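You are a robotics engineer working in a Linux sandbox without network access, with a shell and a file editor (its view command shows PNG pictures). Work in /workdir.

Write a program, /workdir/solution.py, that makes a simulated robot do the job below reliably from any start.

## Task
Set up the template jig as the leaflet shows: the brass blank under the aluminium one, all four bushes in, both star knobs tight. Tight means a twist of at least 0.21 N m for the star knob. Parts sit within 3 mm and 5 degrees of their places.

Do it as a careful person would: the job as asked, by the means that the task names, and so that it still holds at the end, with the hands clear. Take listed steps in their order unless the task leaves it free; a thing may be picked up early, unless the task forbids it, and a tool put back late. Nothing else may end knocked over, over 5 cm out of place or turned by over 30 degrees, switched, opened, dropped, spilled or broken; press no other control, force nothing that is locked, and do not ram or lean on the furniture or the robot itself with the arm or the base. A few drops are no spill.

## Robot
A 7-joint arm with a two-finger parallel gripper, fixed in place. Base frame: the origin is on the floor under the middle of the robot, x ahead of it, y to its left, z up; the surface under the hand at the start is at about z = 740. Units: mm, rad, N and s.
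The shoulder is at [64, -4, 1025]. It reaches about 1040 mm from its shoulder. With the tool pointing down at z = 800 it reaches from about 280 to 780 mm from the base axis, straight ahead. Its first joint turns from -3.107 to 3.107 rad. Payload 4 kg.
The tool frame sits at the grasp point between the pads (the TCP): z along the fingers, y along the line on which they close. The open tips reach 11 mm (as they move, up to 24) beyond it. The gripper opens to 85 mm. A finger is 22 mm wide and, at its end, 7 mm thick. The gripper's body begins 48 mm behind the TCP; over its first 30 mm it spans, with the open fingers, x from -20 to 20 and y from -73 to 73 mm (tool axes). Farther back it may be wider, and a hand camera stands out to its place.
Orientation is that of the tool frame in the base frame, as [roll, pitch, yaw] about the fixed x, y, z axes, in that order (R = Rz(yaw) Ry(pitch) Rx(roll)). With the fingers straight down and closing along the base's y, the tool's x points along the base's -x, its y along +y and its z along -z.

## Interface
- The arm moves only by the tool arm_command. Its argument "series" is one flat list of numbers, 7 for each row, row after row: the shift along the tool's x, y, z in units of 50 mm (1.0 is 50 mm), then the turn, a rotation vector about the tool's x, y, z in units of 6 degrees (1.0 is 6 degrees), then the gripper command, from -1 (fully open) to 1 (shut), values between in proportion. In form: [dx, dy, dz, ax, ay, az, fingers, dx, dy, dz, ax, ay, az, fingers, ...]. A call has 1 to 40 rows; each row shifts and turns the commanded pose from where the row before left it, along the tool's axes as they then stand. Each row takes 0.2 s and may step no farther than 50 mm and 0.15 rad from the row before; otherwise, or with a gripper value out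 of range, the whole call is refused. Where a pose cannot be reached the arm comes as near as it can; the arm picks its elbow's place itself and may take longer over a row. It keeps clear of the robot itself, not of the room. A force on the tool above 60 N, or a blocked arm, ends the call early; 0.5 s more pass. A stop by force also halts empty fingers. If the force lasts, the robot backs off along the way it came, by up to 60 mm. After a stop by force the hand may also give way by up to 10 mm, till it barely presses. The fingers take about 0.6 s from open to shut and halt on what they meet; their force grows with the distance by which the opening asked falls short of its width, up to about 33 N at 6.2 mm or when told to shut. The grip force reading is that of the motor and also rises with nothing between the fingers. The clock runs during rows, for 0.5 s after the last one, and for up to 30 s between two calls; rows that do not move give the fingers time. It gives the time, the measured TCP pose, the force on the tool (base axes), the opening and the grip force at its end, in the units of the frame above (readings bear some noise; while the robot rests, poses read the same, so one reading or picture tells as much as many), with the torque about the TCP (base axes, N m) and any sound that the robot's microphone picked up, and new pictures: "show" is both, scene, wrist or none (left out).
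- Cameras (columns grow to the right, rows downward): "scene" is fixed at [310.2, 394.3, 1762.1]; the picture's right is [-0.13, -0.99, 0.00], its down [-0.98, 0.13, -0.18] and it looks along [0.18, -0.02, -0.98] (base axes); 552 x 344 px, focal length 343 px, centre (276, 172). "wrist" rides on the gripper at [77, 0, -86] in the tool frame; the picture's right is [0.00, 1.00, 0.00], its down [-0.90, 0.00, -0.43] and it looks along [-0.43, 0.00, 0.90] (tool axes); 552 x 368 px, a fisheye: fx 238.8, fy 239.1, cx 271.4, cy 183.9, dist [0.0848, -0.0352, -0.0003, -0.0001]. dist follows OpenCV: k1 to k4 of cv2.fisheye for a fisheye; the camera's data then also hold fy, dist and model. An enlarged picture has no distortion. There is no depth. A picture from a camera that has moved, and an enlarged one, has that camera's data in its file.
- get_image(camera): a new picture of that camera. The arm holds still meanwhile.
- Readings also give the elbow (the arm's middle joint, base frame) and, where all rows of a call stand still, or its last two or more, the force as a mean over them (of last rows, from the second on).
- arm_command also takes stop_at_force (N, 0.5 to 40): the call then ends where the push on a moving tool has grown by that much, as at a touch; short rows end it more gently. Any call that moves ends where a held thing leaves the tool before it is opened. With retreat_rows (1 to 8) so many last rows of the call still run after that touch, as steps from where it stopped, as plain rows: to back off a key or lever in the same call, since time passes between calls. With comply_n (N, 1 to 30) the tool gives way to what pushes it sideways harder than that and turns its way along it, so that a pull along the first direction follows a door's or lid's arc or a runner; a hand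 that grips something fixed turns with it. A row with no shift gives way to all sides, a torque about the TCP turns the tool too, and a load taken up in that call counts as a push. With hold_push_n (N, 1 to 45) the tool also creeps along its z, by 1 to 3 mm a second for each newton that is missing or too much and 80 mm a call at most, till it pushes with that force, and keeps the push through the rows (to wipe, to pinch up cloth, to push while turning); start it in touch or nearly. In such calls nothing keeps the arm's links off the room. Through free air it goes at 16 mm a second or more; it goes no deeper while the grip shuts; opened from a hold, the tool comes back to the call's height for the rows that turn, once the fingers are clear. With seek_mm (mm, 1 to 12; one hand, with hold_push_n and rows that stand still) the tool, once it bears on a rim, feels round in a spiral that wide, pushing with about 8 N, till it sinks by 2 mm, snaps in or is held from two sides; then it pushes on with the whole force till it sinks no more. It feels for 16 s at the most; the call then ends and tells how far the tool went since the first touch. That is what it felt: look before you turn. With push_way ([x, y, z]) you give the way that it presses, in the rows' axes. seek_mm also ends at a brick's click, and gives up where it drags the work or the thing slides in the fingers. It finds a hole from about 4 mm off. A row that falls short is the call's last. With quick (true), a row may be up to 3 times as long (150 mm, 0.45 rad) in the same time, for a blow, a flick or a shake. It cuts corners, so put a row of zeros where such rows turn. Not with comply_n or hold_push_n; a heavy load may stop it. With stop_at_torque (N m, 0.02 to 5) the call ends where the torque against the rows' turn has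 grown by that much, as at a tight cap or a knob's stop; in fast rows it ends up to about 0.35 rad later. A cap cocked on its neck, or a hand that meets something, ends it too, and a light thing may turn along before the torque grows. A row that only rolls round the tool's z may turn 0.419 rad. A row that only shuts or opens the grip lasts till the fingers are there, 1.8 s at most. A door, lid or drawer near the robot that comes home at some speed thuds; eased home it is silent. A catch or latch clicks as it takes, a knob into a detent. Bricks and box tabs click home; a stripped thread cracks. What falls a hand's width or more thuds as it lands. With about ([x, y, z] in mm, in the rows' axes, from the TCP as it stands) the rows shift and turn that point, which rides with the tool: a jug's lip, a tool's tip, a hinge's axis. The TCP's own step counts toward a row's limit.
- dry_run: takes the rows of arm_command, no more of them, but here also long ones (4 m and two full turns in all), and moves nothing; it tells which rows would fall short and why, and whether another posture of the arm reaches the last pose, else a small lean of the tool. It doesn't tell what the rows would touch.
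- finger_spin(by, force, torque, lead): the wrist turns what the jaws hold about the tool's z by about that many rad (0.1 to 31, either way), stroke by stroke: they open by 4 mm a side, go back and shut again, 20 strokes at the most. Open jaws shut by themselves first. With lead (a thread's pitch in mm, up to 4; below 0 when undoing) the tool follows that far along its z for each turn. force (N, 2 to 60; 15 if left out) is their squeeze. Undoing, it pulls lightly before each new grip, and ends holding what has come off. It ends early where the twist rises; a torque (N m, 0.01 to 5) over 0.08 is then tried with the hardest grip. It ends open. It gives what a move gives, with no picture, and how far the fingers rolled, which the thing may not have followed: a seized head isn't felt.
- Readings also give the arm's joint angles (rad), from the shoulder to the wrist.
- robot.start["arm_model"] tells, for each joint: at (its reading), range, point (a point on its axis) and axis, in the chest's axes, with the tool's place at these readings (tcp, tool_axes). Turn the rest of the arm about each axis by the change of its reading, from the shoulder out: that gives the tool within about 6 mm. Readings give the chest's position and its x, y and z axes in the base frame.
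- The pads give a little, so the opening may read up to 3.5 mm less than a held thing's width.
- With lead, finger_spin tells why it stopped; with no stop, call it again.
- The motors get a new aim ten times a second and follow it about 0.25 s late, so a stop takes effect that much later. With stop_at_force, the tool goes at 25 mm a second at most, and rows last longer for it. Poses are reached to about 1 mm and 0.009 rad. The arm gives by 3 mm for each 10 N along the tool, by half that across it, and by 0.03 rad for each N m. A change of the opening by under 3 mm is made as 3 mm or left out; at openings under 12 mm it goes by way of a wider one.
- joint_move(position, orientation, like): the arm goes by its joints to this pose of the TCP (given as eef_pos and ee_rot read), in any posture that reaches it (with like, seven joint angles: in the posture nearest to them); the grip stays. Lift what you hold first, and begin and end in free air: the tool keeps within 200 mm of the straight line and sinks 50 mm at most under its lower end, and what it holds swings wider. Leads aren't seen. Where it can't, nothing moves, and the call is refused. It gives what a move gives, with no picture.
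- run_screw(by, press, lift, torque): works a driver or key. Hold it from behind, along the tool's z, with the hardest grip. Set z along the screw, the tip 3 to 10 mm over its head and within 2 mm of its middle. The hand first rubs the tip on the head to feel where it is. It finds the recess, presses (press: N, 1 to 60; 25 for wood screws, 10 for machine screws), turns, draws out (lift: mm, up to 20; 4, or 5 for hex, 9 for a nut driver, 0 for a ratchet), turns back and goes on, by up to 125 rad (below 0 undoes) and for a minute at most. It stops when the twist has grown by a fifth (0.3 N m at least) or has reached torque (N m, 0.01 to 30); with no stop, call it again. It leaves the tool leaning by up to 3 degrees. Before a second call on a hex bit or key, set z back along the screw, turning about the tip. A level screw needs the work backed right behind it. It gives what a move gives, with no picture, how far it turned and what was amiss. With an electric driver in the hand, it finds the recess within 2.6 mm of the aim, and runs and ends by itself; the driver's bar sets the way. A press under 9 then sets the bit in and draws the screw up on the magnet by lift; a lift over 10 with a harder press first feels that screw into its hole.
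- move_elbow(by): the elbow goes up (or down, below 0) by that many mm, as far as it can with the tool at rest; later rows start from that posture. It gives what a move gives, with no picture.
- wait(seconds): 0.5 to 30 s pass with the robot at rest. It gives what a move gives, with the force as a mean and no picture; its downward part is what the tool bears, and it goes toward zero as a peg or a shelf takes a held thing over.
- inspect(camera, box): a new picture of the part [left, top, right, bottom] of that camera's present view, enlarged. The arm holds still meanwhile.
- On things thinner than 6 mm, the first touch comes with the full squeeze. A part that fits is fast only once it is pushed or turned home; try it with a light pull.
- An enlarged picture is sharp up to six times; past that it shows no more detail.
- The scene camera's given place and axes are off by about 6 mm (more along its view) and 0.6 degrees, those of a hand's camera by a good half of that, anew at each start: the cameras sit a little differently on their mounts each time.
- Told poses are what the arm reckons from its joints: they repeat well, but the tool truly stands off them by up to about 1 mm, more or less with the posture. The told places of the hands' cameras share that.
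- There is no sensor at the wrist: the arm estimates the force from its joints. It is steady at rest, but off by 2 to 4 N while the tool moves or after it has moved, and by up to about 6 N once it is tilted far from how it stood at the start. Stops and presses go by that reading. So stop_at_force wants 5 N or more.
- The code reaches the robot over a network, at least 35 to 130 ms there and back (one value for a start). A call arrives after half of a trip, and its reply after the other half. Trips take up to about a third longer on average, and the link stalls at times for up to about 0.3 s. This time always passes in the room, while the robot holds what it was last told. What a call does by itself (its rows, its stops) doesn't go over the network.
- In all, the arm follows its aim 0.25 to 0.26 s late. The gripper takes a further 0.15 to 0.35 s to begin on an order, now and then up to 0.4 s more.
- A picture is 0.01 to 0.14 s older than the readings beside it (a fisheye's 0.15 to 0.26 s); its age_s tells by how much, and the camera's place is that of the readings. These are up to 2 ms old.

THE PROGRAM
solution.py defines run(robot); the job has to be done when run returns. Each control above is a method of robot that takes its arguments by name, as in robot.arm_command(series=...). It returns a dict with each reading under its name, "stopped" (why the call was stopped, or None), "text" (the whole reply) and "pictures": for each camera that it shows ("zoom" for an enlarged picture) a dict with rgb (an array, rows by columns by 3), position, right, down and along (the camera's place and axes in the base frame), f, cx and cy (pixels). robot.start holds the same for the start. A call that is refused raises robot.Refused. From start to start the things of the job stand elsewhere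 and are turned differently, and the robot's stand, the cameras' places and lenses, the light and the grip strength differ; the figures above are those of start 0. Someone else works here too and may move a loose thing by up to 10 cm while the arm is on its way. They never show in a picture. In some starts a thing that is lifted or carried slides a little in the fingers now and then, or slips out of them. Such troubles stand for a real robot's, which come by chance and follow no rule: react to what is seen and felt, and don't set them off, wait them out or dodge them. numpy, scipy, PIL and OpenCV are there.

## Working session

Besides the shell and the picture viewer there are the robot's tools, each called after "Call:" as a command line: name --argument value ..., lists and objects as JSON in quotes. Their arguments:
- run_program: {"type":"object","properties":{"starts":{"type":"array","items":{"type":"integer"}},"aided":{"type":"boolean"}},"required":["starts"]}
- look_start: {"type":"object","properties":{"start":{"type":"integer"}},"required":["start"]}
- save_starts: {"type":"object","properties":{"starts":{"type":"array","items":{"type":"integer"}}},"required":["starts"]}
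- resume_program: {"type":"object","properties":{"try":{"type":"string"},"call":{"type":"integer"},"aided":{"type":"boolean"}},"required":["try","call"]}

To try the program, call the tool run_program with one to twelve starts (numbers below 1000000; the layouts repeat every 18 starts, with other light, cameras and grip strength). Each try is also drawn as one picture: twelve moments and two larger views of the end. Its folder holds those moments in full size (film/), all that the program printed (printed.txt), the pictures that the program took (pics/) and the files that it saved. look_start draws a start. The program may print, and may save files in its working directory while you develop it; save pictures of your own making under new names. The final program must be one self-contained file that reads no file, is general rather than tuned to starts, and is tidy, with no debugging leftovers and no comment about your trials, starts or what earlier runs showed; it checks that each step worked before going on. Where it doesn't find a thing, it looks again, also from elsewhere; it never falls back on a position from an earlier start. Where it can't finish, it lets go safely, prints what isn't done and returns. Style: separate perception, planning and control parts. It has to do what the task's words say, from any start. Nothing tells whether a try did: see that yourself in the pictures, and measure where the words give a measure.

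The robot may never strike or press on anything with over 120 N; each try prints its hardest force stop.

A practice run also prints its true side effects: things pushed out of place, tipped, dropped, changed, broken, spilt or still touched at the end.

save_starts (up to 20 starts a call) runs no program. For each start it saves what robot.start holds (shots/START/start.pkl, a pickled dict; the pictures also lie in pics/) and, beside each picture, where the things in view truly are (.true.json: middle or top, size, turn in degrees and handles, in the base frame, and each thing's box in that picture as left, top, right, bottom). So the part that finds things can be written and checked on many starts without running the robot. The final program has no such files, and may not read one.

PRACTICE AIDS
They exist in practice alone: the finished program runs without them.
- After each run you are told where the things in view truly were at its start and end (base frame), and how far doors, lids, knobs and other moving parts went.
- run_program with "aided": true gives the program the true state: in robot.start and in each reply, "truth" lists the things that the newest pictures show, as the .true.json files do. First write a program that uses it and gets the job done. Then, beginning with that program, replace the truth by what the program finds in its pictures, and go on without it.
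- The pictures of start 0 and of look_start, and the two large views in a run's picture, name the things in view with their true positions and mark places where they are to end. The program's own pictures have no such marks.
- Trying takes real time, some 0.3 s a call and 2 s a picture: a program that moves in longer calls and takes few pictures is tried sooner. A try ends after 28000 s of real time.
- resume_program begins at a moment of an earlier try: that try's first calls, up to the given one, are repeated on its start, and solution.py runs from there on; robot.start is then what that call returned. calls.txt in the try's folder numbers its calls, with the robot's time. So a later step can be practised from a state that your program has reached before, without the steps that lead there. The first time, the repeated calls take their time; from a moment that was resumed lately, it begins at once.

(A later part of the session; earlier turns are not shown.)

```bash
cd /workdir; wc -l src/* dev/*; cat src/1_models.py
```

```text
     354 src/1_models.py
     372 src/2_perception.py
     278 src/3_planning.py
     483 src/4_control.py
    1487 src/all.py
    3846 dev/a.png
   18004 dev/b.png
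       4 dev/build.sh
      11 dev/ed.py
      46 dev/exp1.py
      26 dev/exp2.py
      14 dev/exp3.py
      23 dev/exp4.py
      28 dev/exp5.py
      77 dev/geo.py
      62 dev/lib.py
    8380 dev/m_scene0.png
    9172 dev/m_scene1.png
   11527 dev/m_wrist0.png
   10610 dev/m_wrist1.png
       9 dev/mo.py
      11 dev/mont.py
       9 dev/pnp.pkl
      45 dev/rp.py
      10 dev/show.py
      20 dev/t1.py
      52 dev/t2.py
      28 dev/t3.py
      12 dev/t4.py
      14 dev/tp1.py
      10 dev/tp2.py
      13 dev/tp3.py
       8 dev/tp4.py
      25 dev/trace.py
      25 dev/wrap.py
   65095 total
"""Sets up the template jig as its leaflet shows.

  geometry    poses, and the solids that everything is built from
  models      the parts of the kit, their seats on the base, and the hand
  perception  finds parts by their edges in the pictures, and maps the bench
  planning    chooses grasps, viewpoints and routes that are in reach and clear
  control     moves the arm, and checks each step of the job

Units are mm, rad and N. A pose is a 4 x 4 matrix, in the robot's base frame unless told otherwise.
"""
from dataclasses import dataclass
from functools import cached_property, lru_cache
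from itertools import product

import cv2
import numpy as np
from numpy.linalg import inv, norm
from scipy.optimize import least_squares
from scipy.spatial.transform import Rotation


class Setback(Exception):
    """A step did not work, but may if it is tried afresh."""


class Unfinished(Exception):
    """The job cannot go on."""


# ======================================================================================== geometry

UP = np.array([0.0, 0.0, 1.0])


def pose(at=(0, 0, 0), turn=(0, 0, 0)):
    """The pose at a point, turned by a rotation vector."""
    matrix = np.eye(4)
    matrix[:3, :3] = cv2.Rodrigues(np.array(turn, float))[0]
    matrix[:3, 3] = at
    return matrix


def rolled(angle):
    return pose(turn=(angle, 0, 0))


def pitched(angle):
    return pose(turn=(0, angle, 0))


def yawed(angle):
    return pose(turn=(0, 0, angle))


def raised(poses, height):
    return pose((0, 0, height)) @ poses


def carry(poses, points):
    """Points of a frame as seen from outside it; takes one pose or a stack of them."""
    moved = np.asarray(points) @ poses[..., :3, :3].swapaxes(-1, -2)
    return moved + (poses[:3, 3] if poses.ndim == 2 else poses[:, None, :3, 3])


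def turn_of(matrix):
    return Rotation.from_matrix(matrix[..., :3, :3]).as_rotvec()


def nudged(start, by, axes):
    """A pose shifted and turned by six numbers, along and about the axes of another frame."""
    return axes @ pose(by[:3], by[3:6]) @ inv(axes) @ start


def wrap(angle):
    return (angle + np.pi) % (2 * np.pi) - np.pi


class Prism:
    """An upright block with rounded corners, given by its half sizes."""
    SKIN = 0.15  # a line of sight may graze it this deeply

    def __init__(self, half_x, half_y, low, high, corner=0.0, x=0.0, y=0.0):
        self.half = np.array([half_x, half_y, (high - low) / 2])
        self.centre = np.array([x, y, (low + high) / 2])
        self.low, self.high, self.corner = low, high, corner

    def distance(self, xy):
        """How far points, given from the centre, lie outside the outline."""
        over = np.abs(xy) - self.half[:2] + self.corner
        return norm(np.maximum(over, 0), axis=-1) + np.minimum(over.max(-1), 0) - self.corner

    def contour(self, angles):
        ways = np.stack([np.cos(angles), np.sin(angles)], 1)
        return np.sign(ways) * (self.half[:2] - self.corner) + self.corner * ways

    def rim(self, z, spacing=None):
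        """Points and tangents spread evenly round the outline, at a height."""
        loop = self.contour((np.arange(241) + 0.5) * np.pi / 120)
        run = np.r_[0, np.cumsum(norm(np.diff(loop, axis=0), axis=1))]
        count = int(np.ceil(run[-1] / spacing if spacing else 5 * np.sqrt(run[-1])))

        def along(offset):
            at = ((np.arange(count) + 0.5) * run[-1] / count + offset) % run[-1]
            return np.stack([np.interp(at, run, loop[:, 0]) + self.centre[0],
                             np.interp(at, run, loop[:, 1]) + self.centre[1], np.full(count, z)], 1)

        tangents = along(0.2) - along(-0.2)
        return along(0), tangents / norm(tangents, axis=1, keepdims=True)

    def flanks(self, eye):
        """Points on the two lines where a cylinder's side turns away from the eye."""
        away = eye[:2] - self.centre[:2]
        if self.corner < self.half[0] or norm(away) <= self.corner:
            return np.zeros((0, 3))
        angles = np.arctan2(away[1], away[0]) + np.array([-1, 1]) * np.arccos(self.corner / norm(away))
        heights = np.arange(self.low + 1.5, self.high - 1, 2.0)
        feet = self.contour(angles) + self.centre[:2]
        return np.array([[*foot, z] for foot in feet for z in heights]).reshape(-1, 3)

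    def hides(self, points, eye):
        """Whether the block lies between each point and the eye."""
        start, way = points - self.centre, eye - points + 1e-9
        first, second = (self.SKIN - self.half - start) / way, (self.half - self.SKIN - start) / way
        enter = np.maximum(np.minimum(first, second).max(1), 0)
        leave = np.minimum(np.maximum(first, second).min(1), 1)
        hidden = enter < leave
        if hidden.any():
            steps = np.linspace(enter[hidden], leave[hidden], 9)[..., None]
            hidden[hidden] = self.distance(start[hidden, :2] + steps * way[hidden, :2]).min(0) < -self.SKIN
        return hidden

    def shell(self, spacing):
        """Points all over the block's sides and through the middle of its ends."""
        heights = np.linspace(self.low, self.high, int(np.ceil(2 * self.half[2] / spacing)) + 1)
        ends = [self.centre + [0, 0, side * self.half[2]] for side in (-1, 1)]
        corners = self.contour(np.pi * np.array([0.25, 0.75, 1.25, 1.75])) + self.centre[:2]
        return np.vstack([self.rim(z, spacing)[0] for z in heights] + ends
                         + [[*corner, z] for corner in corners for z in heights])


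class Star(Prism):
    """An upright block with six lobes, from its radius along x and its radius along y."""

    def __init__(self, radius_x, radius_y, low, high, x=0.0, y=0.0):
        outer = max(radius_x, radius_y)
        super().__init__(outer, outer, low, high, 0.0, x, y)
        self.mean, self.wave = (radius_x + radius_y) / 2, (radius_x - radius_y) / 2

    def radius(self, angles):
        return self.mean + self.wave * np.cos(6 * angles)

    def distance(self, xy):
        return norm(xy, axis=-1) - self.radius(np.arctan2(xy[..., 1], xy[..., 0]))

    def contour(self, angles):
        return self.radius(angles)[:, None] * np.stack([np.cos(angles), np.sin(angles)], 1)


def cylinder(radius, low, high, x=0.0, y=0.0):
    return Prism(radius, radius, low, high, radius, x, y)


# ========================================================================================== models

@dataclass(frozen=True)
class Grip:
    """A pair of opposite faces to hold a part by."""
    width: float
    low: float
    high: float
    half_length: float = 0.0  # nought where the pads meet a round side
    heading: float = 0.0      # of the tool's x about the part's z; the jaws close across it
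    cost: float = 0.0


@dataclass(eq=False)
class Shape:
    """A kind of thing. Its frame lies in the middle of its underside, with z up as it is fitted."""
    name: str
    prisms: list          # the bulkiest comes first
    holes: tuple = ()
    colour: str = None
    turns: int = 1        # how many turns about z look alike
    flips: bool = False   # whether it looks alike upside down
    tilts: tuple = ()     # the degrees by which it can lie toppled
    grips: tuple = ()
    drop: float = 0.0     # how far it may slide into its seat by its own weight

    @cached_property
    def height(self):
        return max(prism.high for prism in self.prisms)

    @cached_property
    def rims(self):
        rims = [block.rim(z) for block in (*self.prisms, *self.holes) for z in (block.low, block.high)]
        return np.vstack([points for points, _ in rims]), np.vstack([tangents for _, tangents in rims])

    @cached_property
    def radius(self):
        return norm(self.rims[0][:, :2], axis=1).max()

    @cached_property
    def shell(self):
        return np.vstack([prism.shell(8) for prism in self.prisms])

    @cached_property
    def symmetries(self):
        sides = [np.eye(4)] + [pose((0, 0, self.height), (np.pi, 0, 0))] * self.flips
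        return np.array([side @ yawed(2 * np.pi * i / self.turns) for side in sides for i in range(self.turns)])

    def rest(self, tilt):
        """The pose in which it lies on the plane z = 0, tilted by some degrees, over the origin."""
        lying = rolled(np.radians(tilt)) @ pose((0, 0, -self.height / 2))
        return raised(lying, -carry(lying, self.rims[0])[:, 2].min())

    def hides(self, points, eye):
        return np.any([prism.hides(points, eye) for prism in self.prisms], axis=0)

    def edges(self, eye):
        """Points and tangents of the edges that show from a point in the shape's frame."""
        flanks = np.vstack([prism.flanks(eye) for prism in self.prisms])
        points = np.vstack([self.rims[0], flanks])
        tangents = np.vstack([self.rims[1], np.tile(UP, (len(flanks), 1))])
        shown = ~self.hides(points, eye)
        return points[shown], tangents[shown]


@dataclass(eq=False)
class Thing:
    shape: Shape
    pose: np.ndarray
    score: float = 0.0  # the share of its edges that the pictures bear out
    eased: bool = False  # whether it has been set down where it is easy to take

    @property
    def middle(self):
        return carry(self.pose, UP * self.shape.height / 2)

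    @property
    def tilt(self):
        upness = np.clip(self.pose[2, 2], -1, 1)
        return np.arccos(abs(upness) if self.shape.flips else upness)

    @property
    def bottom(self):
        return carry(self.pose, self.shape.rims[0])[:, 2].min()

    def hides(self, points, eye):
        inward = inv(self.pose)
        return self.shape.hides(carry(inward, points), carry(inward, eye))


ROUND = 24  # the turns in which a round part is offered to the planner
SIDES = (1, -1)
PIN_X, STUD_X, PEG_X, SOCKET_X = 53.0, 100.0, 126.0, 22.0
STUD_TOP, PEG_TOP, BATTEN_HEIGHT, PIN_FOOT = 62.7, 50.6, 12.0, 4.5


def plate(name, colour, thickness, bores=()):
    holes = [cylinder(radius, 0, thickness, side * x) for x, radius in ((PIN_X, 5.45), *bores) for side in SIDES]
    return Shape(name, [Prism(75, 28, 0, thickness, 4)], holes, colour, turns=2, flips=True,
                 grips=[Grip(56, 0, thickness, 45)], drop=7)


def bush(name, colour, head, shank, bore):
    return Shape(name, [cylinder(head, 8, 18), cylinder(shank, 0, 8)], [cylinder(bore, 0, 18)], colour,
                 turns=ROUND, tilts=(66, 90, 180), grips=[Grip(2 * head, 8, 18)], drop=3)


BASE = Shape(
    'base',
    [Prism(145, 45, 0, 16)]
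    + [cylinder(radius, 16, top, side * x) for side in SIDES
       for x, radius, top in ((STUD_X, 4, STUD_TOP - 1), (STUD_X, 3, STUD_TOP),
                              (PEG_X, 3, PEG_TOP - 1.2), (PEG_X, 1.8, PEG_TOP))]
    + [Star(5.33, 6.0, 16, 16.8, x * 132.2, y * 33.1) for x, y in product(SIDES, SIDES)],
    [cylinder(5.25, PIN_FOOT, 16, side * PIN_X) for side in SIDES], turns=2)
HOLDER = Shape('pin holder', [Prism(39, 15.5, 0, 20)], [cylinder(5.8, 4, 20, side * SOCKET_X) for side in SIDES],
               'wood', turns=2)
BATTENS = Shape('battens', [Prism(5, 39, 0, BATTEN_HEIGHT, x=side * 37.5) for side in SIDES])  # under each plate
PIN = Shape('locating pin', [cylinder(5, 1.5, 43.5), cylinder(3.5, 0, 45)], turns=ROUND, flips=True,
            tilts=(90,), grips=[Grip(10, 21, 45)], drop=3)
BOARD = plate('backing board', 'wood', 6)
BRASS_BLANK = plate('brass blank', 'brass', 3)
ALUMINIUM_BLANK = plate('aluminium blank', 'silver', 3)
TEMPLATE = plate('drill template', 'red', 8, ((34, 6.85), (11, 5.0)))
LARGE_BUSH = bush('large bush', 'dark', 9.5, 6.5, 3.1)
SMALL_BUSH = bush('small bush', 'brass', 8.0, 4.7, 1.95)
THUMB_NUT = Shape('thumb nut', [cylinder(8, 0, 12)], [cylinder(2.5, 0, 12)], 'brass', turns=ROUND)  # of another kit
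SPACER = Shape('heel spacer', [cylinder(11, 0, 20)], [cylinder(3.4, 0, 20)], 'blue', turns=ROUND, flips=True,
               tilts=(90,), grips=[Grip(22, 0, 20)], drop=6)
CLAMP = Shape('strap clamp', [Prism(37, 11, 0, 10, 4)], [cylinder(4.73, 0, 10), cylinder(3.85, 0, 10, 26)], 'dark',
              flips=True, tilts=(90,), drop=4,
              grips=[Grip(22, 0, 10, 30), Grip(22, 0, 10, 30, np.pi), Grip(74, 0, 10, 7, np.pi / 2, 2),
                     Grip(74, 0, 10, 7, -np.pi / 2, 2)])
KNOB = Shape('star knob', [Star(16.3, 11.9, 17.5, 28.5), cylinder(8, 0, 17.5), cylinder(2, 28, 29)], (), 'dark',
             turns=6, tilts=(69, 90, 180), drop=3,
             grips=[Grip(29.4, 17, 29, 8), Grip(32.6, 17, 29, 0, np.pi / 2, 3)])


@dataclass(frozen=True)
class Seat:
    """Where a part belongs, in the base's frame."""
    shape: Shape
    x: float
    z: float
    yaw: float = 0.0

    @property
    def pose(self):
        return pose((self.x, 0, self.z), (0, 0, self.yaw))


KNOB_TRAVEL = 7.7  # from where a knob rests on the end of the thread down to the clamp
SEATS = (  # in the leaflet's order
    *(Seat(PIN, side * PIN_X, PIN_FOOT) for side in SIDES),
    Seat(BOARD, 0, 16),
    Seat(BRASS_BLANK, 0, 22),
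    Seat(ALUMINIUM_BLANK, 0, 25),
    Seat(TEMPLATE, 0, 28),
    *(Seat(SMALL_BUSH, side * 11, 28) for side in SIDES),
    *(Seat(LARGE_BUSH, side * 34, 28) for side in SIDES),
    *(Seat(SPACER, side * PEG_X, 16) for side in SIDES),
    *(Seat(CLAMP, side * STUD_X, 36, np.arccos(side)) for side in SIDES),
    *(Seat(KNOB, side * STUD_X, 46 + KNOB_TRAVEL) for side in SIDES),
)

FULL_OPENING = 85.0
PAD_HALF = 11.0


def finger_tip(opening):
    """How far the fingers reach beyond the TCP: they swing on links, and so advance as they shut."""
    return np.sqrt(57.15 ** 2 - (opening / 2 - 5.1) ** 2) - 32.2


def finger_prisms(opening, play=0.0):
    """Pads, finger backs and knuckles in the tool frame, swept over some more opening on each side."""
    tip = finger_tip(opening)
    return [Prism(half_x, (thick + play) / 2, tip - back, tip - front, y=side * (opening + thick + play) / 2)
            for half_x, thick, front, back in ((PAD_HALF, 7, 0, 37), (9, 14, 7, 37), (20, 28, 37, 65))
            for side in SIDES]


PALM = Prism(20, 73, -100, -42)
WRIST = [cylinder(52, -360, -92),                 # the wrist itself
         Prism(26, 23, -130, -78, x=81),          # the camera
         Prism(32, 56, -170, -129, 20, x=60),     # the vision module
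         Prism(16, 24, -135, -78, x=-43)]         # the cable box


def hand_at(tool, opening):
    """What the wrist camera sees of the hand."""
    return Thing(Shape('hand', finger_prisms(opening) + [PALM]), tool)
```

```bash
cd /workdir; cat src/2_perception.py
```

```text
# ====================================================================================== perception

FOUND = 0.45  # the score from which a thing counts as seen
CLOSELY_FOUND = 0.35
ON_LEVEL = np.array([6, 6, 0.3, 0.002, 0.002, 0.1])  # how far off a thing may be that stands on a known level
UNSURE = np.array([6, 6, 3, 0.05, 0.05, 0.15])
ANYHOW = np.array([6, 6, 5, 0.2, 0.2, 0.2])
FINE = (1.2, 0.7, 0.4, 0.25)  # the distances, in mm, within which edges are matched, pass by pass


def camera_pose(picture):
    axes = np.stack([picture['right'], picture['down'], picture['along']], 1)
    return pose(picture['position'], turn_of(axes))


def lens(picture, points):
    """The pixels at which points of the camera's frame appear."""
    depth = np.maximum(points[..., 2:], 1.0)
    slope = points[..., :2] / depth
    if 'dist' in picture:
        spread = np.maximum(norm(slope, axis=-1, keepdims=True), 1e-9)
        angle = np.arctan(spread)
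        slope = slope / spread * angle * np.polyval([*picture['dist'][::-1], 1], angle ** 2)
    return slope * [picture['f'], picture.get('fy', picture['f'])] + [picture['cx'], picture['cy']]


def sample(image, pixels):
    pixels = pixels.astype(np.float32)
    return cv2.remap(image, pixels[..., 0], pixels[..., 1], cv2.INTER_LINEAR)


def tint(rgb):
    """Redness, blueness and lightness on a log scale, where a colour cast is a mere offset."""
    red, green, blue = np.moveaxis(np.log(rgb + 8.0), -1, 0)
    return np.stack([red - green, blue - green, green], -1)


class EdgeMap:
    """The edges of an image: their energy, and their direction as a doubled angle, which ignores polarity."""

    def __init__(self, rgb, valid=None):
        image = cv2.GaussianBlur(np.sqrt(rgb.astype(np.float32) + 10), (0, 0), 0.8)
        across, down = (cv2.Sobel(image, cv2.CV_32F, *order, scale=1 / 8) for order in ((1, 0), (0, 1)))
        self.tensor = np.stack([(across ** 2 - down ** 2).sum(2), (2 * across * down).sum(2),
                                (across ** 2 + down ** 2).sum(2)], -1)
        if valid is not None:
            self.tensor *= cv2.erode(valid.astype(np.uint8), np.ones((7, 7), np.uint8))[..., None]
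        energy = self.tensor[..., 2]
        self.grain = 5 * float(np.median(energy[energy > 0])) + 1e-3 if energy.any() else 1.0
        around = (energy + cv2.GaussianBlur(energy, (0, 0), 2)) / 2 + self.grain
        self.field = self.tensor[..., :2] / around[..., None]


def doubled(normals):
    return np.stack([normals[:, 0] ** 2 - normals[:, 1] ** 2, 2 * normals[:, 0] * normals[:, 1]], 1)


class View:
    """A picture, with the pose of what carries the camera and the camera's mount on that."""

    def __init__(self, picture, carrier, mount, blockers=()):
        self.picture, self.carrier, self.mount, self.blockers = picture, carrier, mount, list(blockers)
        self.rgb = picture['rgb']

    @property
    def camera(self):
        return self.carrier @ self.mount

    @property
    def eye(self):
        return self.camera[:3, 3]

    @cached_property
    def edge_map(self):
        return EdgeMap(self.rgb)

    def project(self, points):
        return lens(self.picture, carry(inv(self.camera), points))

    def scale(self, point):
        """Pixels to the mm at a point."""
        return self.picture['f'] / max(carry(inv(self.camera), point)[2], 50)

    def shows(self, points, others=()):
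        pixels = self.project(points)
        shown = np.all((pixels > 3) & (pixels < np.array(self.rgb.shape[1::-1]) - 4), axis=1)
        for thing in (*self.blockers, *others):
            shown[shown] = ~thing.hides(points[shown], self.eye)
        return shown

    def from_above(self, frame, half, step):
        """The picture laid on a frame's xy plane, with y along the rows; and where that is valid."""
        line = np.arange(-half, half + step / 2, step)
        grid = carry(frame, np.stack(np.broadcast_arrays(line[None, :], line[:, None], 0.0), -1).reshape(-1, 3))
        grid = grid.reshape(len(line), len(line), 3)
        blur = 0.35 * step * self.scale(frame[:3, 3])
        image = sample(cv2.GaussianBlur(self.rgb, (0, 0), blur) if blur > 0.6 else self.rgb, self.project(grid))
        coarse = grid[::4, ::4]
        valid = self.shows(coarse.reshape(-1, 3)).reshape(coarse.shape[:2]).astype(np.uint8)
        valid = cv2.erode(np.kron(valid, np.ones((4, 4), np.uint8)), np.ones((7, 7), np.uint8))
        return image, valid[:len(line), :len(line)] > 0

    def tint_of(self, thing):
        bulk = thing.shape.prisms[0]
        outline = self.project(carry(thing.pose, np.vstack([bulk.rim(z)[0] for z in (bulk.low, bulk.high)])))
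        inside = np.zeros(self.rgb.shape[:2], np.uint8)
        cv2.fillConvexPoly(inside, cv2.convexHull(np.clip(outline, -5000, 5000).astype(np.int32)), 1)
        return np.median(tint(self.rgb[inside > 0]), axis=0) if inside.any() else np.full(3, np.nan)

    @cached_property
    def table_tint(self):
        """The table is the bluest of the large areas in view."""
        tints = tint(cv2.blur(self.rgb, (5, 5))[::4, ::4]).reshape(-1, 3)
        blueness = tints[:, 1] - tints[:, 0]
        return np.median(tints[np.abs(blueness - np.percentile(blueness, 85)) < 0.05], axis=0)


class Trace:
    """The edges of a thing that a view should show."""

    def __init__(self, view, thing, others=()):
        points, tangents = thing.shape.edges(carry(inv(thing.pose), view.eye))
        shown = view.shows(carry(thing.pose, points), others)
        self.view, self.points, self.tangents = view, points[shown], tangents[shown]
        self.share = shown.mean()
        self.scale = view.scale(thing.middle)

    def pixels(self, seen_at):
        """The edge points' pixels, with the thing at a pose in the camera's frame."""
        return lens(self.view.picture, carry(seen_at, self.points))

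    def normals(self, seen_at):
        way = lens(self.view.picture, carry(seen_at, self.points + 0.01 * self.tangents)) - self.pixels(seen_at)
        return way[:, ::-1] * [-1, 1] / np.maximum(norm(way, axis=1, keepdims=True), 1e-9)

    def best_shift(self, seen_at, reach):
        """The shift in the picture, of so many mm at the most, that lays the edges best on the picture's."""
        step = max(1.0, reach * self.scale / 20)
        line = np.arange(-20, 21) * step
        shifts = np.stack(np.meshgrid(line, line), -1).reshape(-1, 2)
        shifts = shifts[norm(shifts, axis=1) <= reach * self.scale]
        field = cv2.GaussianBlur(self.view.edge_map.field, (0, 0), max(0.7 * step, 0.3 * self.scale))
        found = sample(field, self.pixels(seen_at)[:, None] + shifts)
        return shifts[np.argmax(np.einsum('psk,pk->s', found, doubled(self.normals(seen_at))))]

    def match(self, seen_at, within):
        """For each edge point: how far along its normal the picture's edge lies, and how surely."""
        width = max(within * self.scale, 0.9)
        offsets = np.arange(-np.ceil(5 * width), np.ceil(5 * width) + 1) / 2
        normals, edges = self.normals(seen_at), self.view.edge_map
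        line = self.pixels(seen_at)[:, None] + offsets[:, None] * normals[:, None]
        sideways = normals[:, None, ::-1] * [-1, 1] * min(0.3 * self.scale, 2)
        tensor = sum(sample(edges.tensor, line + side * sideways) for side in (-1, 0, 1)) / 3
        lined_up = np.einsum('pok,pk->po', tensor[..., :2], doubled(normals))
        strength = cv2.GaussianBlur(np.sqrt(np.maximum(2 * lined_up - tensor[..., 2], 0)), (5, 1), 1.0)
        before, here, after = strength[:, :-2], strength[:, 1:-1], strength[:, 2:]
        places = offsets[1:-1] + 0.25 * (before - after) / np.minimum(before - 2 * here + after, -1e-9)
        peaks = (here >= before) & (here > after)
        merit = peaks * here / (here + np.sqrt(edges.grain)) * np.exp(-0.5 * (places / width) ** 2)
        best = (np.arange(len(merit)), merit.argmax(1))
        return np.where(peaks, places, 0)[best], merit[best]


def align(traces, seen_at, spread, reach=0.0, passes=FINE):
    """Finds the numbers that lay the traces on their pictures, and the score there.

    seen_at(numbers, trace) gives the traced thing's pose in the camera's frame. The numbers are
    expected within about `spread` of nought, and the edges within `reach` of where they are drawn.
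    """
    traces = [trace for trace in traces if len(trace.points) >= 12]
    numbers = np.zeros(len(spread))
    if not traces:
        return numbers, 0.0

    def improve(findings):
        stiffness, pull = np.eye(len(spread)), -numbers / spread
        for trace, (offsets, weights) in zip(traces, findings):
            pixels, normals = trace.pixels(seen_at(numbers, trace)), trace.normals(seen_at(numbers, trace))
            slopes = np.stack([((trace.pixels(seen_at(numbers + nudge, trace)) - pixels) * normals).sum(1)
                               for nudge in np.diag(spread) / 100], 1) * 100
            weights = weights * 60 / max(len(offsets), 60) / max(0.12 * trace.scale, 0.4) ** 2
            stiffness += slopes.T @ (slopes * weights[:, None])
            pull += slopes.T @ (offsets * weights)
        return numbers + spread * np.linalg.solve(stiffness, pull)

    if reach:
        drawn = [seen_at(numbers, trace) for trace in traces]
        numbers = improve([(trace.normals(at) @ trace.best_shift(at, reach), np.ones(len(trace.points)))
                           for trace, at in zip(traces, drawn)])
    for within in np.repeat(passes, 2):
        numbers = improve([trace.match(seen_at(numbers, trace), within) for trace in traces])
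    merits = [trace.match(seen_at(numbers, trace), 0.35)[1].mean() * min(1, 2.5 * trace.share) for trace in traces]
    return numbers, float(np.mean(merits))


def refine(views, thing, spread=ON_LEVEL, reach=0.0, others=(), axes=np.eye(4), passes=FINE):
    """The thing where the views show it. The spread is along and about the given axes, through its middle."""
    pivot = pose(thing.middle, turn_of(axes))
    numbers, score = align([Trace(view, thing, others) for view in views],
                           lambda by, trace: inv(trace.view.camera) @ nudged(thing.pose, by, pivot),
                           np.asarray(spread, float), reach, passes)
    return Thing(thing.shape, nudged(thing.pose, numbers, pivot), score)


@lru_cache(maxsize=None)
def stencils(shape, tilt, step):
    """For each heading of a resting shape: its pose, and its edges from above for matching with an EdgeMap."""
    rest = shape.rest(tilt)
    points, tangents = shape.edges(carry(inv(rest), UP * 1e5))
    heights = carry(rest, points)[:, 2]
    level = carry(rest, shape.prisms[0].centre)[2]
    if tilt in (0, 180):
        level = max(level + shape.prisms[0].half[2], heights.max() if tilt else 0)
        near = np.abs(heights - level) < 2 if tilt == 0 else heights > 0.5
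        points, tangents = points[near], tangents[near]
    extent = norm(carry(rest, points)[:, :2], axis=1).max()
    turns = shape.turns if tilt in (0, 180) else 1 + shape.flips * (shape.turns > 1)
    count = 1 if turns == ROUND else int(np.ceil(2 * np.pi / turns * extent / (2.5 * step)))
    half = int(extent / step) + 2
    made = []
    for heading in np.arange(count) * 2 * np.pi / turns / count:
        turned = yawed(heading) @ rest
        ways = (tangents @ turned[:3, :3].T)[:, :2]
        cells = np.rint(carry(turned, points)[:, :2] / step).astype(int) + half
        stencil = np.zeros((2 * half + 1, 2 * half + 1, 2), np.float32)
        np.add.at(stencil, (cells[:, 1], cells[:, 0]), -doubled(ways) / len(points))
        made.append((turned, stencil))
    return level, half * step, made


def propose(view, shape, tilt, spot, radius, count, step=None):
    """The likeliest places of a shape that rests at the spot's height, within a square round the spot."""
    step = step or (1.0 if shape.radius < 40 else 2.0)
    level, margin, made = stencils(shape, tilt, step)
    radius = np.ceil(radius / step) * step
    field = EdgeMap(*view.from_above(pose(spot + UP * level), radius + margin, step)).field
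    scores = np.array([cv2.matchTemplate(field, stencil, cv2.TM_CCORR) for _, stencil in made])
    best, found = scores.max(0), []
    for _ in range(count):
        row, column = np.unravel_index(best.argmax(), best.shape)
        place = pose(spot + [column * step - radius, row * step - radius, 0])
        found.append(Thing(shape, place @ made[scores[:, row, column].argmax()][0], float(best[row, column])))
        cv2.circle(best, (int(column), int(row)), int(shape.prisms[0].half[:2].min() / step), -1.0, -1)
    return found


def has_colour(view, thing):
    """Whether a thing's colour, measured against the table's, suits its shape."""
    red, blue, light = view.tint_of(thing) - view.table_tint
    return {None: True,
            'wood': red > 0.2 and blue < -0.22 and red > -0.62 * blue,
            'brass': blue < -0.35 and red < -0.62 * blue,
            'red': red > 0.55 and red > -1.8 * blue,
            'silver': red < 0.35 and blue > -0.35,
            'dark': red < 0.35 and -0.35 < blue < 0.2 and light < 0.35,
            'blue': blue > 0.12}[thing.shape.colour]


def detect(view, shape, spot, radius, tilt=0, count=4, others=(), spread=ON_LEVEL):
    """The things of a shape that a view shows resting at the spot's height, round the spot."""
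    guesses = [guess for guess in propose(view, shape, tilt, spot, radius, count)
               if guess.score > 0.2 and has_colour(view, guess)]
    found = [refine([view], guess, spread, 3 + 2 * bool(tilt), others) for guess in guesses]
    return [thing for thing in found if thing.score > FOUND]


def in_fingers(view, expected):
    """A held part, given in the tool's frame, where it shows; it may have slid or turned between the pads."""
    thing = Thing(expected.shape, view.carrier @ expected.pose)
    firm = refine([view], thing, [0.7, 0.3, 0.5, 0.003, 0.01, 0.003], 2, axes=view.carrier)
    best = firm
    if firm.score < 0.62:
        turned = [nudged(thing.pose, [0, 0, 0, 0, pitch, 0], pose(thing.middle, turn_of(view.carrier)))
                  for pitch in np.radians([0, 6, -6, 14, -14, 25, -25])]
        slid = max((refine([view], Thing(thing.shape, start), [5, 0.3, 5, 0.01, 0.1, 0.01], 10, axes=view.carrier)
                    for start in turned), key=lambda thing: thing.score)
        best = slid if slid.score > firm.score + 0.06 else firm
    return Thing(expected.shape, inv(view.carrier) @ best.pose, best.score)


def is_thumb_nut(view, thing):
    """Whether what passes for a small bush is better explained as the other kit's thumb nut."""
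    if thing.shape is not SMALL_BUSH or thing.tilt > 0.2:
        return False
    return refine([view], Thing(THUMB_NUT, thing.pose), ON_LEVEL, 8).score > thing.score


def overlap(first, second):
    """Whether two sightings claim the same room."""
    def reaches_into(one, other):
        bulk = other.shape.prisms[0]
        inside = carry(inv(other.pose) @ one.pose, one.shape.prisms[0].centre) - bulk.centre
        return bulk.distance(inside[:2]) < 3 and abs(inside[2]) < bulk.half[2] + 3
    return reaches_into(first, second) or reaches_into(second, first)


def distinct(sightings, known=()):
    """The best sighting of each thing, leaving out what is known already."""
    kept = []
    for thing in sorted(sightings, key=lambda thing: -thing.score):
        if not any(overlap(thing, other) for other in (*known, *kept)):
            kept.append(thing)
    return kept


def calibrate(views, base):
    """The wrist camera's true mount and the base's pose, from views of the base from many sides."""
    mount = views[0].mount
    loose = np.array([6, 6, 6, 0.008, 0.008, 0.02])
    seen = {view: inv(view.camera) @ refine([view], base, loose, 14, passes=(3, 2, *FINE)).pose for view in views}
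    spread = np.array([8, 8, 8, 0.002, 0.002, 0.03, 4, 4, 4, 0.01, 0.01, 0.01])

    def placed(by):
        return base.pose @ pose(by[:3], by[3:6]), mount @ pose(by[6:9], by[9:])

    def misfit(by):
        at, mounted = placed(by)
        errors = [inv(at) @ view.carrier @ mounted @ seen[view] for view in views]
        return np.concatenate([np.r_[error[:3, 3], 100 * turn_of(error)] for error in errors] + [by / spread / 3])

    start = least_squares(misfit, np.zeros(12), loss='soft_l1', f_scale=0.5, x_scale=spread).x

    def seen_at(by, trace):
        at, mounted = placed(start + by)
        return inv(trace.view.carrier @ mounted) @ at

    numbers, score = align([Trace(view, base) for view in views], seen_at, spread, passes=(1.0, 0.7, 0.5))
    at, mounted = placed(start + numbers)
    return mounted, Thing(BASE, pose(at[:3, 3], UP * np.arctan2(at[1, 0], at[0, 0])), score)


def disc(radius):
    return cv2.getStructuringElement(cv2.MORPH_ELLIPSE, (2 * radius + 1, 2 * radius + 1))


def grown(mask, cells):
    return cv2.distanceTransform((~mask).astype(np.uint8), cv2.DIST_L2, 5) <= cells


class BenchMap:
    """Where bare table has been seen, on a grid in the base's frame; y points away from the robot."""
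    HALF, STEP = 640, 2

    def __init__(self, frame):
        self.frame = frame
        self.bare = np.zeros((2 * self.HALF // self.STEP + 1,) * 2, bool)

    def add(self, view):
        image, valid = view.from_above(self.frame, self.HALF, self.STEP)
        off = tint(cv2.blur(image, (3, 3))) - view.table_tint
        self.bare |= valid & (np.abs(off[..., 1] - off[..., 0]) < 0.095)

    @property
    def table(self):
        """The one connected stretch of bare table."""
        solid = cv2.morphologyEx(self.bare.astype(np.uint8), cv2.MORPH_OPEN, disc(2))
        _, labels, stats, _ = cv2.connectedComponentsWithStats(solid)
        return labels == 1 + np.argmax(stats[1:, cv2.CC_STAT_AREA])

    @property
    def walls(self):
        """All that is too broad to be a part and may be tall: the walls, the leaflets, and what is unseen."""
        table = self.table
        low = ~grown(~grown(table, 55 / self.STEP), 55 / self.STEP) | table
        before_table = (np.cumsum(low, axis=0) == 0) & low.any(0)
        return grown(grown(~(low | before_table), 16 / self.STEP) & ~(table | before_table), 6 / self.STEP)

    def points(self, cells):
        """The points on the table at rows and columns of the grid."""
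        return carry(self.frame, np.c_[cells[:, ::-1] * self.STEP - self.HALF, np.zeros(len(cells))])
```

```bash
cd /workdir; cat src/3_planning.py
```

```text
# ======================================================================================== planning

SHOULDER = np.array([60.0, 0.0, 1025.0])
UPPER_ARM, FOREARM, WRIST_TO_TCP = 420.8, 314.4, 309.5
FINGER_PLAY = (6.0, 3.0)  # the gaps that may be left between each pad and a part, the roomier first
SIGHT = np.array([-np.sin(0.14), 0, np.cos(0.14)])  # in the tool frame: the middle of the camera's free field


def downward(heading, pitch=0.0):
    """Fingers down, with the camera's side toward the heading; a pitch swings the fingers that way."""
    return yawed(heading) @ rolled(np.pi) @ pitched(pitch)


def bearing(points):
    return np.arctan2(points[..., 1] - SHOULDER[1], points[..., 0] - SHOULDER[0])


def lean_of(tools):
    return np.arccos(np.clip(-tools[..., 2, 2], -1, 1))


def strain(tools):
    """How awkward each tool pose is for the arm with its elbow up; infinite where it is out of reach."""
    along = tools[:, :3, 2]
    wrist = tools[:, :3, 3] - WRIST_TO_TCP * along
    span, outward = norm(wrist - SHOULDER, axis=1), bearing(wrist)
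    bent = np.arccos(np.clip((span ** 2 + FOREARM ** 2 - UPPER_ARM ** 2) / (2 * span * FOREARM), -1, 1))
    slope = np.arcsin((wrist[:, 2] - SHOULDER[2]) / span) - bent
    forearm = np.stack([np.cos(slope) * np.cos(outward), np.cos(slope) * np.sin(outward), np.sin(slope)], 1)
    hinge = np.cross(forearm, along)
    bend = np.arctan2(norm(hinge, axis=1), (forearm * along).sum(1))
    hinge /= np.maximum(norm(hinge, axis=1, keepdims=True), 1e-9)
    twist = np.arccos(np.clip(hinge[:, 1] * np.cos(outward) - hinge[:, 0] * np.sin(outward), -1, 1))
    roll = np.arccos(np.clip(-(hinge * tools[:, :3, 1]).sum(1), -1, 1))
    radius = norm((wrist - SHOULDER)[:, :2], axis=1)
    cost = (lean_of(tools) / 0.6) ** 2 + 0.05 * roll
    for value, easy, limit in ((span, 690, 722), (span, 330, 285), (radius, 240, 170), (bend, 1.6, 1.9),
                               (bend, 0.55, 0.3), (twist, 0.9, 1.7), (roll, 1.7, 2.6), (lean_of(tools), 1.0, 1.25)):
        used = np.maximum((value - easy) / (limit - easy), 0)
        cost = cost + np.where(used > 1, np.inf, 2 * used ** 2)
    return cost


@lru_cache(maxsize=None)
def hand_points(opening, play):
    """Points all over the hand in the tool frame, closest together at the fingers."""
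    fingers = finger_prisms(opening, play)
    tip = finger_tip(opening)
    points = np.vstack([prism.shell(5) for prism in fingers[:4]] + [prism.shell(14) for prism in fingers[4:]]
                       + [PALM.shell(20)] + [prism.shell(30) for prism in WRIST])
    return points[(points[:, 2] > tip - 13) | (np.abs(points[:, 0]) > 8.9) | (points[:, 2] < tip - 37)]


class Terrain:
    """How high things stand over the bench, as a map with 1 mm cells."""
    MARGINS = (1, 3, 6)
    WALL = 1e4

    def __init__(self, ground, things):
        self.ground, self.inward = ground, inv(ground.frame)
        heights = np.zeros(ground.walls.shape, np.float32)
        blocks = [(carry(self.inward @ thing.pose, np.vstack([prism.rim(z)[0] for z in (prism.low, prism.high)])))
                  for thing in things for prism in thing.shape.prisms]
        for block in sorted(blocks, key=lambda block: block[:, 2].max()):
            outline = cv2.convexHull(np.rint((block[:, :2] + BenchMap.HALF) * 16).astype(np.int32))
            cv2.fillConvexPoly(heights, outline, float(block[:, 2].max()), shift=4)
        self.heights = heights
        self.layers = [cv2.dilate(heights, disc(margin)) for margin in self.MARGINS]
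        self.layers[1] = np.maximum(self.layers[1], ground.clutter)
        self.layers[2] = np.maximum(self.layers[2], ground.clutter)
        for layer in self.layers:
            layer[ground.walls] = self.WALL

    def rises(self, tools, points):
        """For each margin and tool pose: how far the points would have to rise to be clear."""
        local = carry(self.inward @ tools, points)
        cells = np.clip(np.rint(local[..., :2]).astype(int) + BenchMap.HALF, 0, 2 * BenchMap.HALF)
        return np.array([(layer[cells[..., 1], cells[..., 0]] - local[..., 2]).max(1) for layer in self.layers])

    def costs(self, tools, points, leeway=0.0):
        """The cost of each tool pose, and by how much of the leeway it must stop short to stay clear."""
        costs, short = strain(tools), np.zeros(len(tools))
        reachable = np.flatnonzero(np.isfinite(costs))
        if len(reachable):
            tight, *roomy = np.maximum(self.rises(tools[reachable], points) + 1.2, 0)
            crowding = sum(weight * np.minimum(rise - tight, 4) for weight, rise in zip((0.8, 0.3), roomy))
            lifted = strain(raised(tools[reachable], 60))
            costs[reachable] += np.where((tight > leeway) | np.isinf(lifted), np.inf, 0.15 * tight + crowding)
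            short[reachable] = tight
        return costs, short

    def free_spots(self, near, count=3):
        """Roomy, well reached points on the bare table, some way apart."""
        taken = (self.heights > 0) | (self.ground.clutter > 0) | self.ground.walls | ~self.ground.table
        room = cv2.distanceTransform((~taken).astype(np.uint8), cv2.DIST_L2, 5)[::8, ::8]
        cells = np.argwhere(room > 30)
        spots = carry(self.ground.frame, np.c_[cells[:, ::-1] * 8 - BenchMap.HALF, np.zeros(len(cells))])
        costs = (0.15 * norm(spots - near, axis=1) + 0.6 * np.abs(norm((spots - SHOULDER)[:, :2], axis=1) - 520)
                 - 3 * np.minimum(room[tuple(cells.T)], 70))
        chosen = []
        while len(chosen) < count and np.isfinite(costs).any():
            chosen.append(spots[costs.argmin()])
            costs[norm(spots - chosen[-1], axis=1) < 70] = np.inf
        return chosen


class Ground:
    """A BenchMap in 1 mm cells, with whatever low things the surveyed parts do not account for."""

    def __init__(self, bench, parts):
        def fine(mask):
            return np.kron(mask, np.ones((BenchMap.STEP,) * 2, bool))[:2 * BenchMap.HALF + 1, :2 * BenchMap.HALF + 1]

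        self.frame, self.walls = bench.frame, fine(bench.walls)
        table = fine(bench.table).astype(np.uint8)
        for part in parts:
            outline = carry(inv(self.frame) @ part.pose, part.shape.rims[0])[:, :2] + BenchMap.HALF
            hull = cv2.convexHull(outline.astype(np.int32))
            cv2.fillConvexPoly(table, hull, 1)
            cv2.polylines(table, [hull], True, 1, 30)
        self.table = table > 0
        self.clutter = np.float32(BATTEN_HEIGHT) * ~self.table


@dataclass(frozen=True, eq=False)
class Grasp:
    tool: np.ndarray  # in the part's frame
    width: float
    play: float
    cost: float


@lru_cache(maxsize=None)
def grasps(shape):
    """The ways to hold a shape, the best first. The more of a grip's faces lies well inside the pads, the better."""
    found = []
    leans = np.radians(np.arange(-168, 181, 12) if shape.tilts else np.arange(-48, 49, 12))
    for grip in shape.grips:
        face = np.array(list(product(np.arange(-grip.half_length, grip.half_length + 1), [0],
                                     np.linspace(grip.low - grip.high, grip.high - grip.low, 11) / 2)))
        asides = (0, 3, -3, 6, -6, 9, -9) if grip.half_length < 20 else (0, 7, -7, 14, -14, 21, -21)
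        holds = []
        for lean, aside, depth in product(leans, asides, (2, 3.5, 5, 6.5, 8.5, 11)):
            tool = downward(0, lean) @ pose((aside, 0, depth - finger_tip(grip.width)))
            x, _, z = carry(inv(tool), face).T
            inside = np.clip(np.minimum(PAD_HALF - np.abs(x), finger_tip(grip.width) - z) / 4, 0, 1)
            holds.append((tool, inside.sum(), (aside / 15) ** 2 + 0.5 * (lean != 0)))
        fullest = max(cover for _, cover, _ in holds)
        middle = pose((0, 0, (grip.low + grip.high) / 2), (0, 0, grip.heading))
        found += [Grasp(middle @ tool, grip.width, play, grip.cost + 4 * (1 - cover / fullest) + off + 1.5 * snug)
                  for tool, cover, off in holds if cover > 0.2 * fullest
                  for snug, play in enumerate(FINGER_PLAY) if grip.width + 2 * play < FULL_OPENING]
    return sorted(found, key=lambda grasp: grasp.cost)


@dataclass
class Transfer:
    """One pick and place: the part's pose, up to symmetry, before and after, and the grasp that joins them."""
    start: np.ndarray
    goal: np.ndarray
    grasp: Grasp
    cost: float
    short: float        # how far over the goal the fingers may have to let go
    seat: Seat = None   # none where the part is only set down to be gripped anew

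    @property
    def pick(self):
        return self.start @ self.grasp.tool


def best_transfer(terrain, part, goals, leeway, shunned, limit=np.inf):
    """The cheapest way to take a part to one of some poses, shunning picks like those that have failed."""
    starts = part.pose @ part.shape.symmetries
    turning = 0.1 * np.arccos(np.clip(starts[:, :3, 0] @ goals[:, :3, 0].T, -1, 1))
    best = None
    for grasp in grasps(part.shape):
        if grasp.cost >= limit:
            break
        picks, places = starts @ grasp.tool, goals @ grasp.tool
        if grasp.cost + strain(picks).min() + strain(places).min() >= limit:
            continue
        picking = terrain.costs(picks, hand_points(grasp.width, grasp.play))[0]
        for failed in shunned:
            picking += 3 * ((norm(picks[:, :3, 3] - failed[:3, 3], axis=1) < 12)
                            & (np.abs(picks[:, :3, 1] @ failed[:3, 1]) > 0.9))
        if grasp.cost + picking.min() >= limit:
            continue
        placing, short = terrain.costs(places, hand_points(grasp.width, FINGER_PLAY[1]), leeway)
        totals = grasp.cost + picking[:, None] + placing + turning
        start, goal = np.unravel_index(totals.argmin(), totals.shape)
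        if totals[start, goal] < limit:
            limit = totals[start, goal]
            best = Transfer(starts[start], goals[goal], grasp, limit, short[goal])
    return best


def set_down_poses(terrain, part, tilt):
    rests = [part.shape.rest(tilt) @ symmetry for symmetry in part.shape.symmetries[::part.shape.turns]]
    if tilt:
        rests = [part.shape.rest(tilt) @ yawed(turn) for turn in (0, np.pi / 2) if part.shape.turns == ROUND or not turn]
    return np.array([pose(spot) @ yawed(heading) @ rest for spot in terrain.free_spots(part.middle)
                     for heading in np.arange(12) * np.pi / 6 for rest in rests])


def plan_transfer(terrain, part, seat, goal, shunned):
    """Takes a part to its seat if that goes well; else to a free spot, from where it will go better.

    A part that is toppled is stood up there, one that is upside down is first laid on its side, and
    one that has been set down before (eased) is not set down again merely for comfort.
    """
    shape = part.shape
    direct = best_transfer(terrain, part, goal @ shape.symmetries, shape.drop, shunned, 40)
    if direct:
        direct.seat = seat
        if part.eased or direct.cost < 8:
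            return direct
    tilts = [] if shape is PIN else [0]
    if not direct and (part.tilt > 2 or not tilts):
        tilts += shape.tilts[:1]
    for tilt in tilts:
        aside = best_transfer(terrain, part, set_down_poses(terrain, part, tilt), 1.5, shunned,
                              direct.cost - 5 if direct else 40)
        if aside:
            return aside
    return direct


def viewpoint(terrain, target, distance, heading=None):
    """A tool pose from which the wrist camera looks at a point, as steeply as is easy."""
    turns = [bearing(target) + turn for turn in np.radians(np.arange(-135, 136, 22.5))]
    tools = np.array([aimed(target, distance, downward(turn, pitch))
                      for turn in turns for pitch in np.arange(-0.45, 1.1, 0.2)])
    costs = terrain.costs(tools, hand_points(FULL_OPENING, 0))[0] + (np.arccos(-tools[:, 2, :3] @ SIGHT) / 0.3) ** 2
    costs[terrain.rises(tools, hand_points(FULL_OPENING, 0))[-1] > -25] = np.inf
    if heading is not None:
        costs += 6 * (1 - tools[:, :2, 0] @ [np.cos(heading), np.sin(heading)])
    return tools[costs.argmin()] if np.isfinite(costs).any() else None


def aimed(target, distance, turn):
    """The tool, turned as given, with the camera at a distance from the target and the target in its free field."""
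    return pose(target) @ turn @ pose(-distance * SIGHT - WRIST[1].centre * [1, 1, 0] + [0, 0, 86])


def blend(start, end):
    """Poses in easy steps from one to the other, turning the way that keeps the wrist within its range."""
    def split(tool):
        axis = np.cross(-UP, tool[:3, 2])
        lean = axis * lean_of(tool) / max(norm(axis), 1e-9)
        level = pose(turn=-lean) @ tool
        outward = bearing(tool[:3, 3] - WRIST_TO_TCP * tool[:3, 2])
        return np.r_[tool[:3, 3], lean, outward + wrap(np.arctan2(level[1, 0], level[0, 0]) - outward)]

    first, last = split(start), split(end)
    change = last - first
    rows = max(norm(change[:3]) / 35, norm(change[3:6]) / 0.08 + abs(change[6]) / 0.14, 1)
    return [pose(at[:3], at[3:6]) @ downward(at[6]) for at in np.linspace(first, last, int(np.ceil(rows)) + 1)[1:]]


def route(terrain, start, end, points):
    """Poses that lead up from the start, across over all that stands on the bench, and down to the end."""
    def through(*stops):
        path = np.array([start] + [step for pair in zip((start, *stops), (*stops, end)) for step in blend(*pair)])
        dense = np.concatenate([path[:-1] + share * (path[1:] - path[:-1]) for share in (0, 1 / 3, 2 / 3)] + [path[-1:]])
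        lowest = carry(dense, points)[..., 2].min(1) - terrain.ground.frame[2, 3]
        rises = np.maximum(terrain.rises(dense, points)[-1], KNOB.height - lowest)
        open_air = rises < Terrain.WALL / 2
        path[:, 2, 3] = np.maximum(path[:, 2, 3], (dense[:, 2, 3] + rises + 12)[open_air].max(initial=0))
        return np.count_nonzero(~open_air), path

    hub = terrain.ground.frame[:3, 3] * [1, 1, 0] + UP * max(start[2, 3], end[2, 3])
    over_hub = [pose(hub, turn_of(tool)) for tool in (start, end)]
    _, path = min(through(), through(over_hub[0]), through(over_hub[1]), through(*over_hub), key=lambda way: way[0])
    climb = blend(start, path[0]) + [path[0]] if path[0][2, 3] > start[2, 3] + 1 else []
    sink = [path[-1]] + blend(path[-1], end) if path[-1][2, 3] > end[2, 3] + 1 else []
    return climb + list(path[1:]) + sink
```

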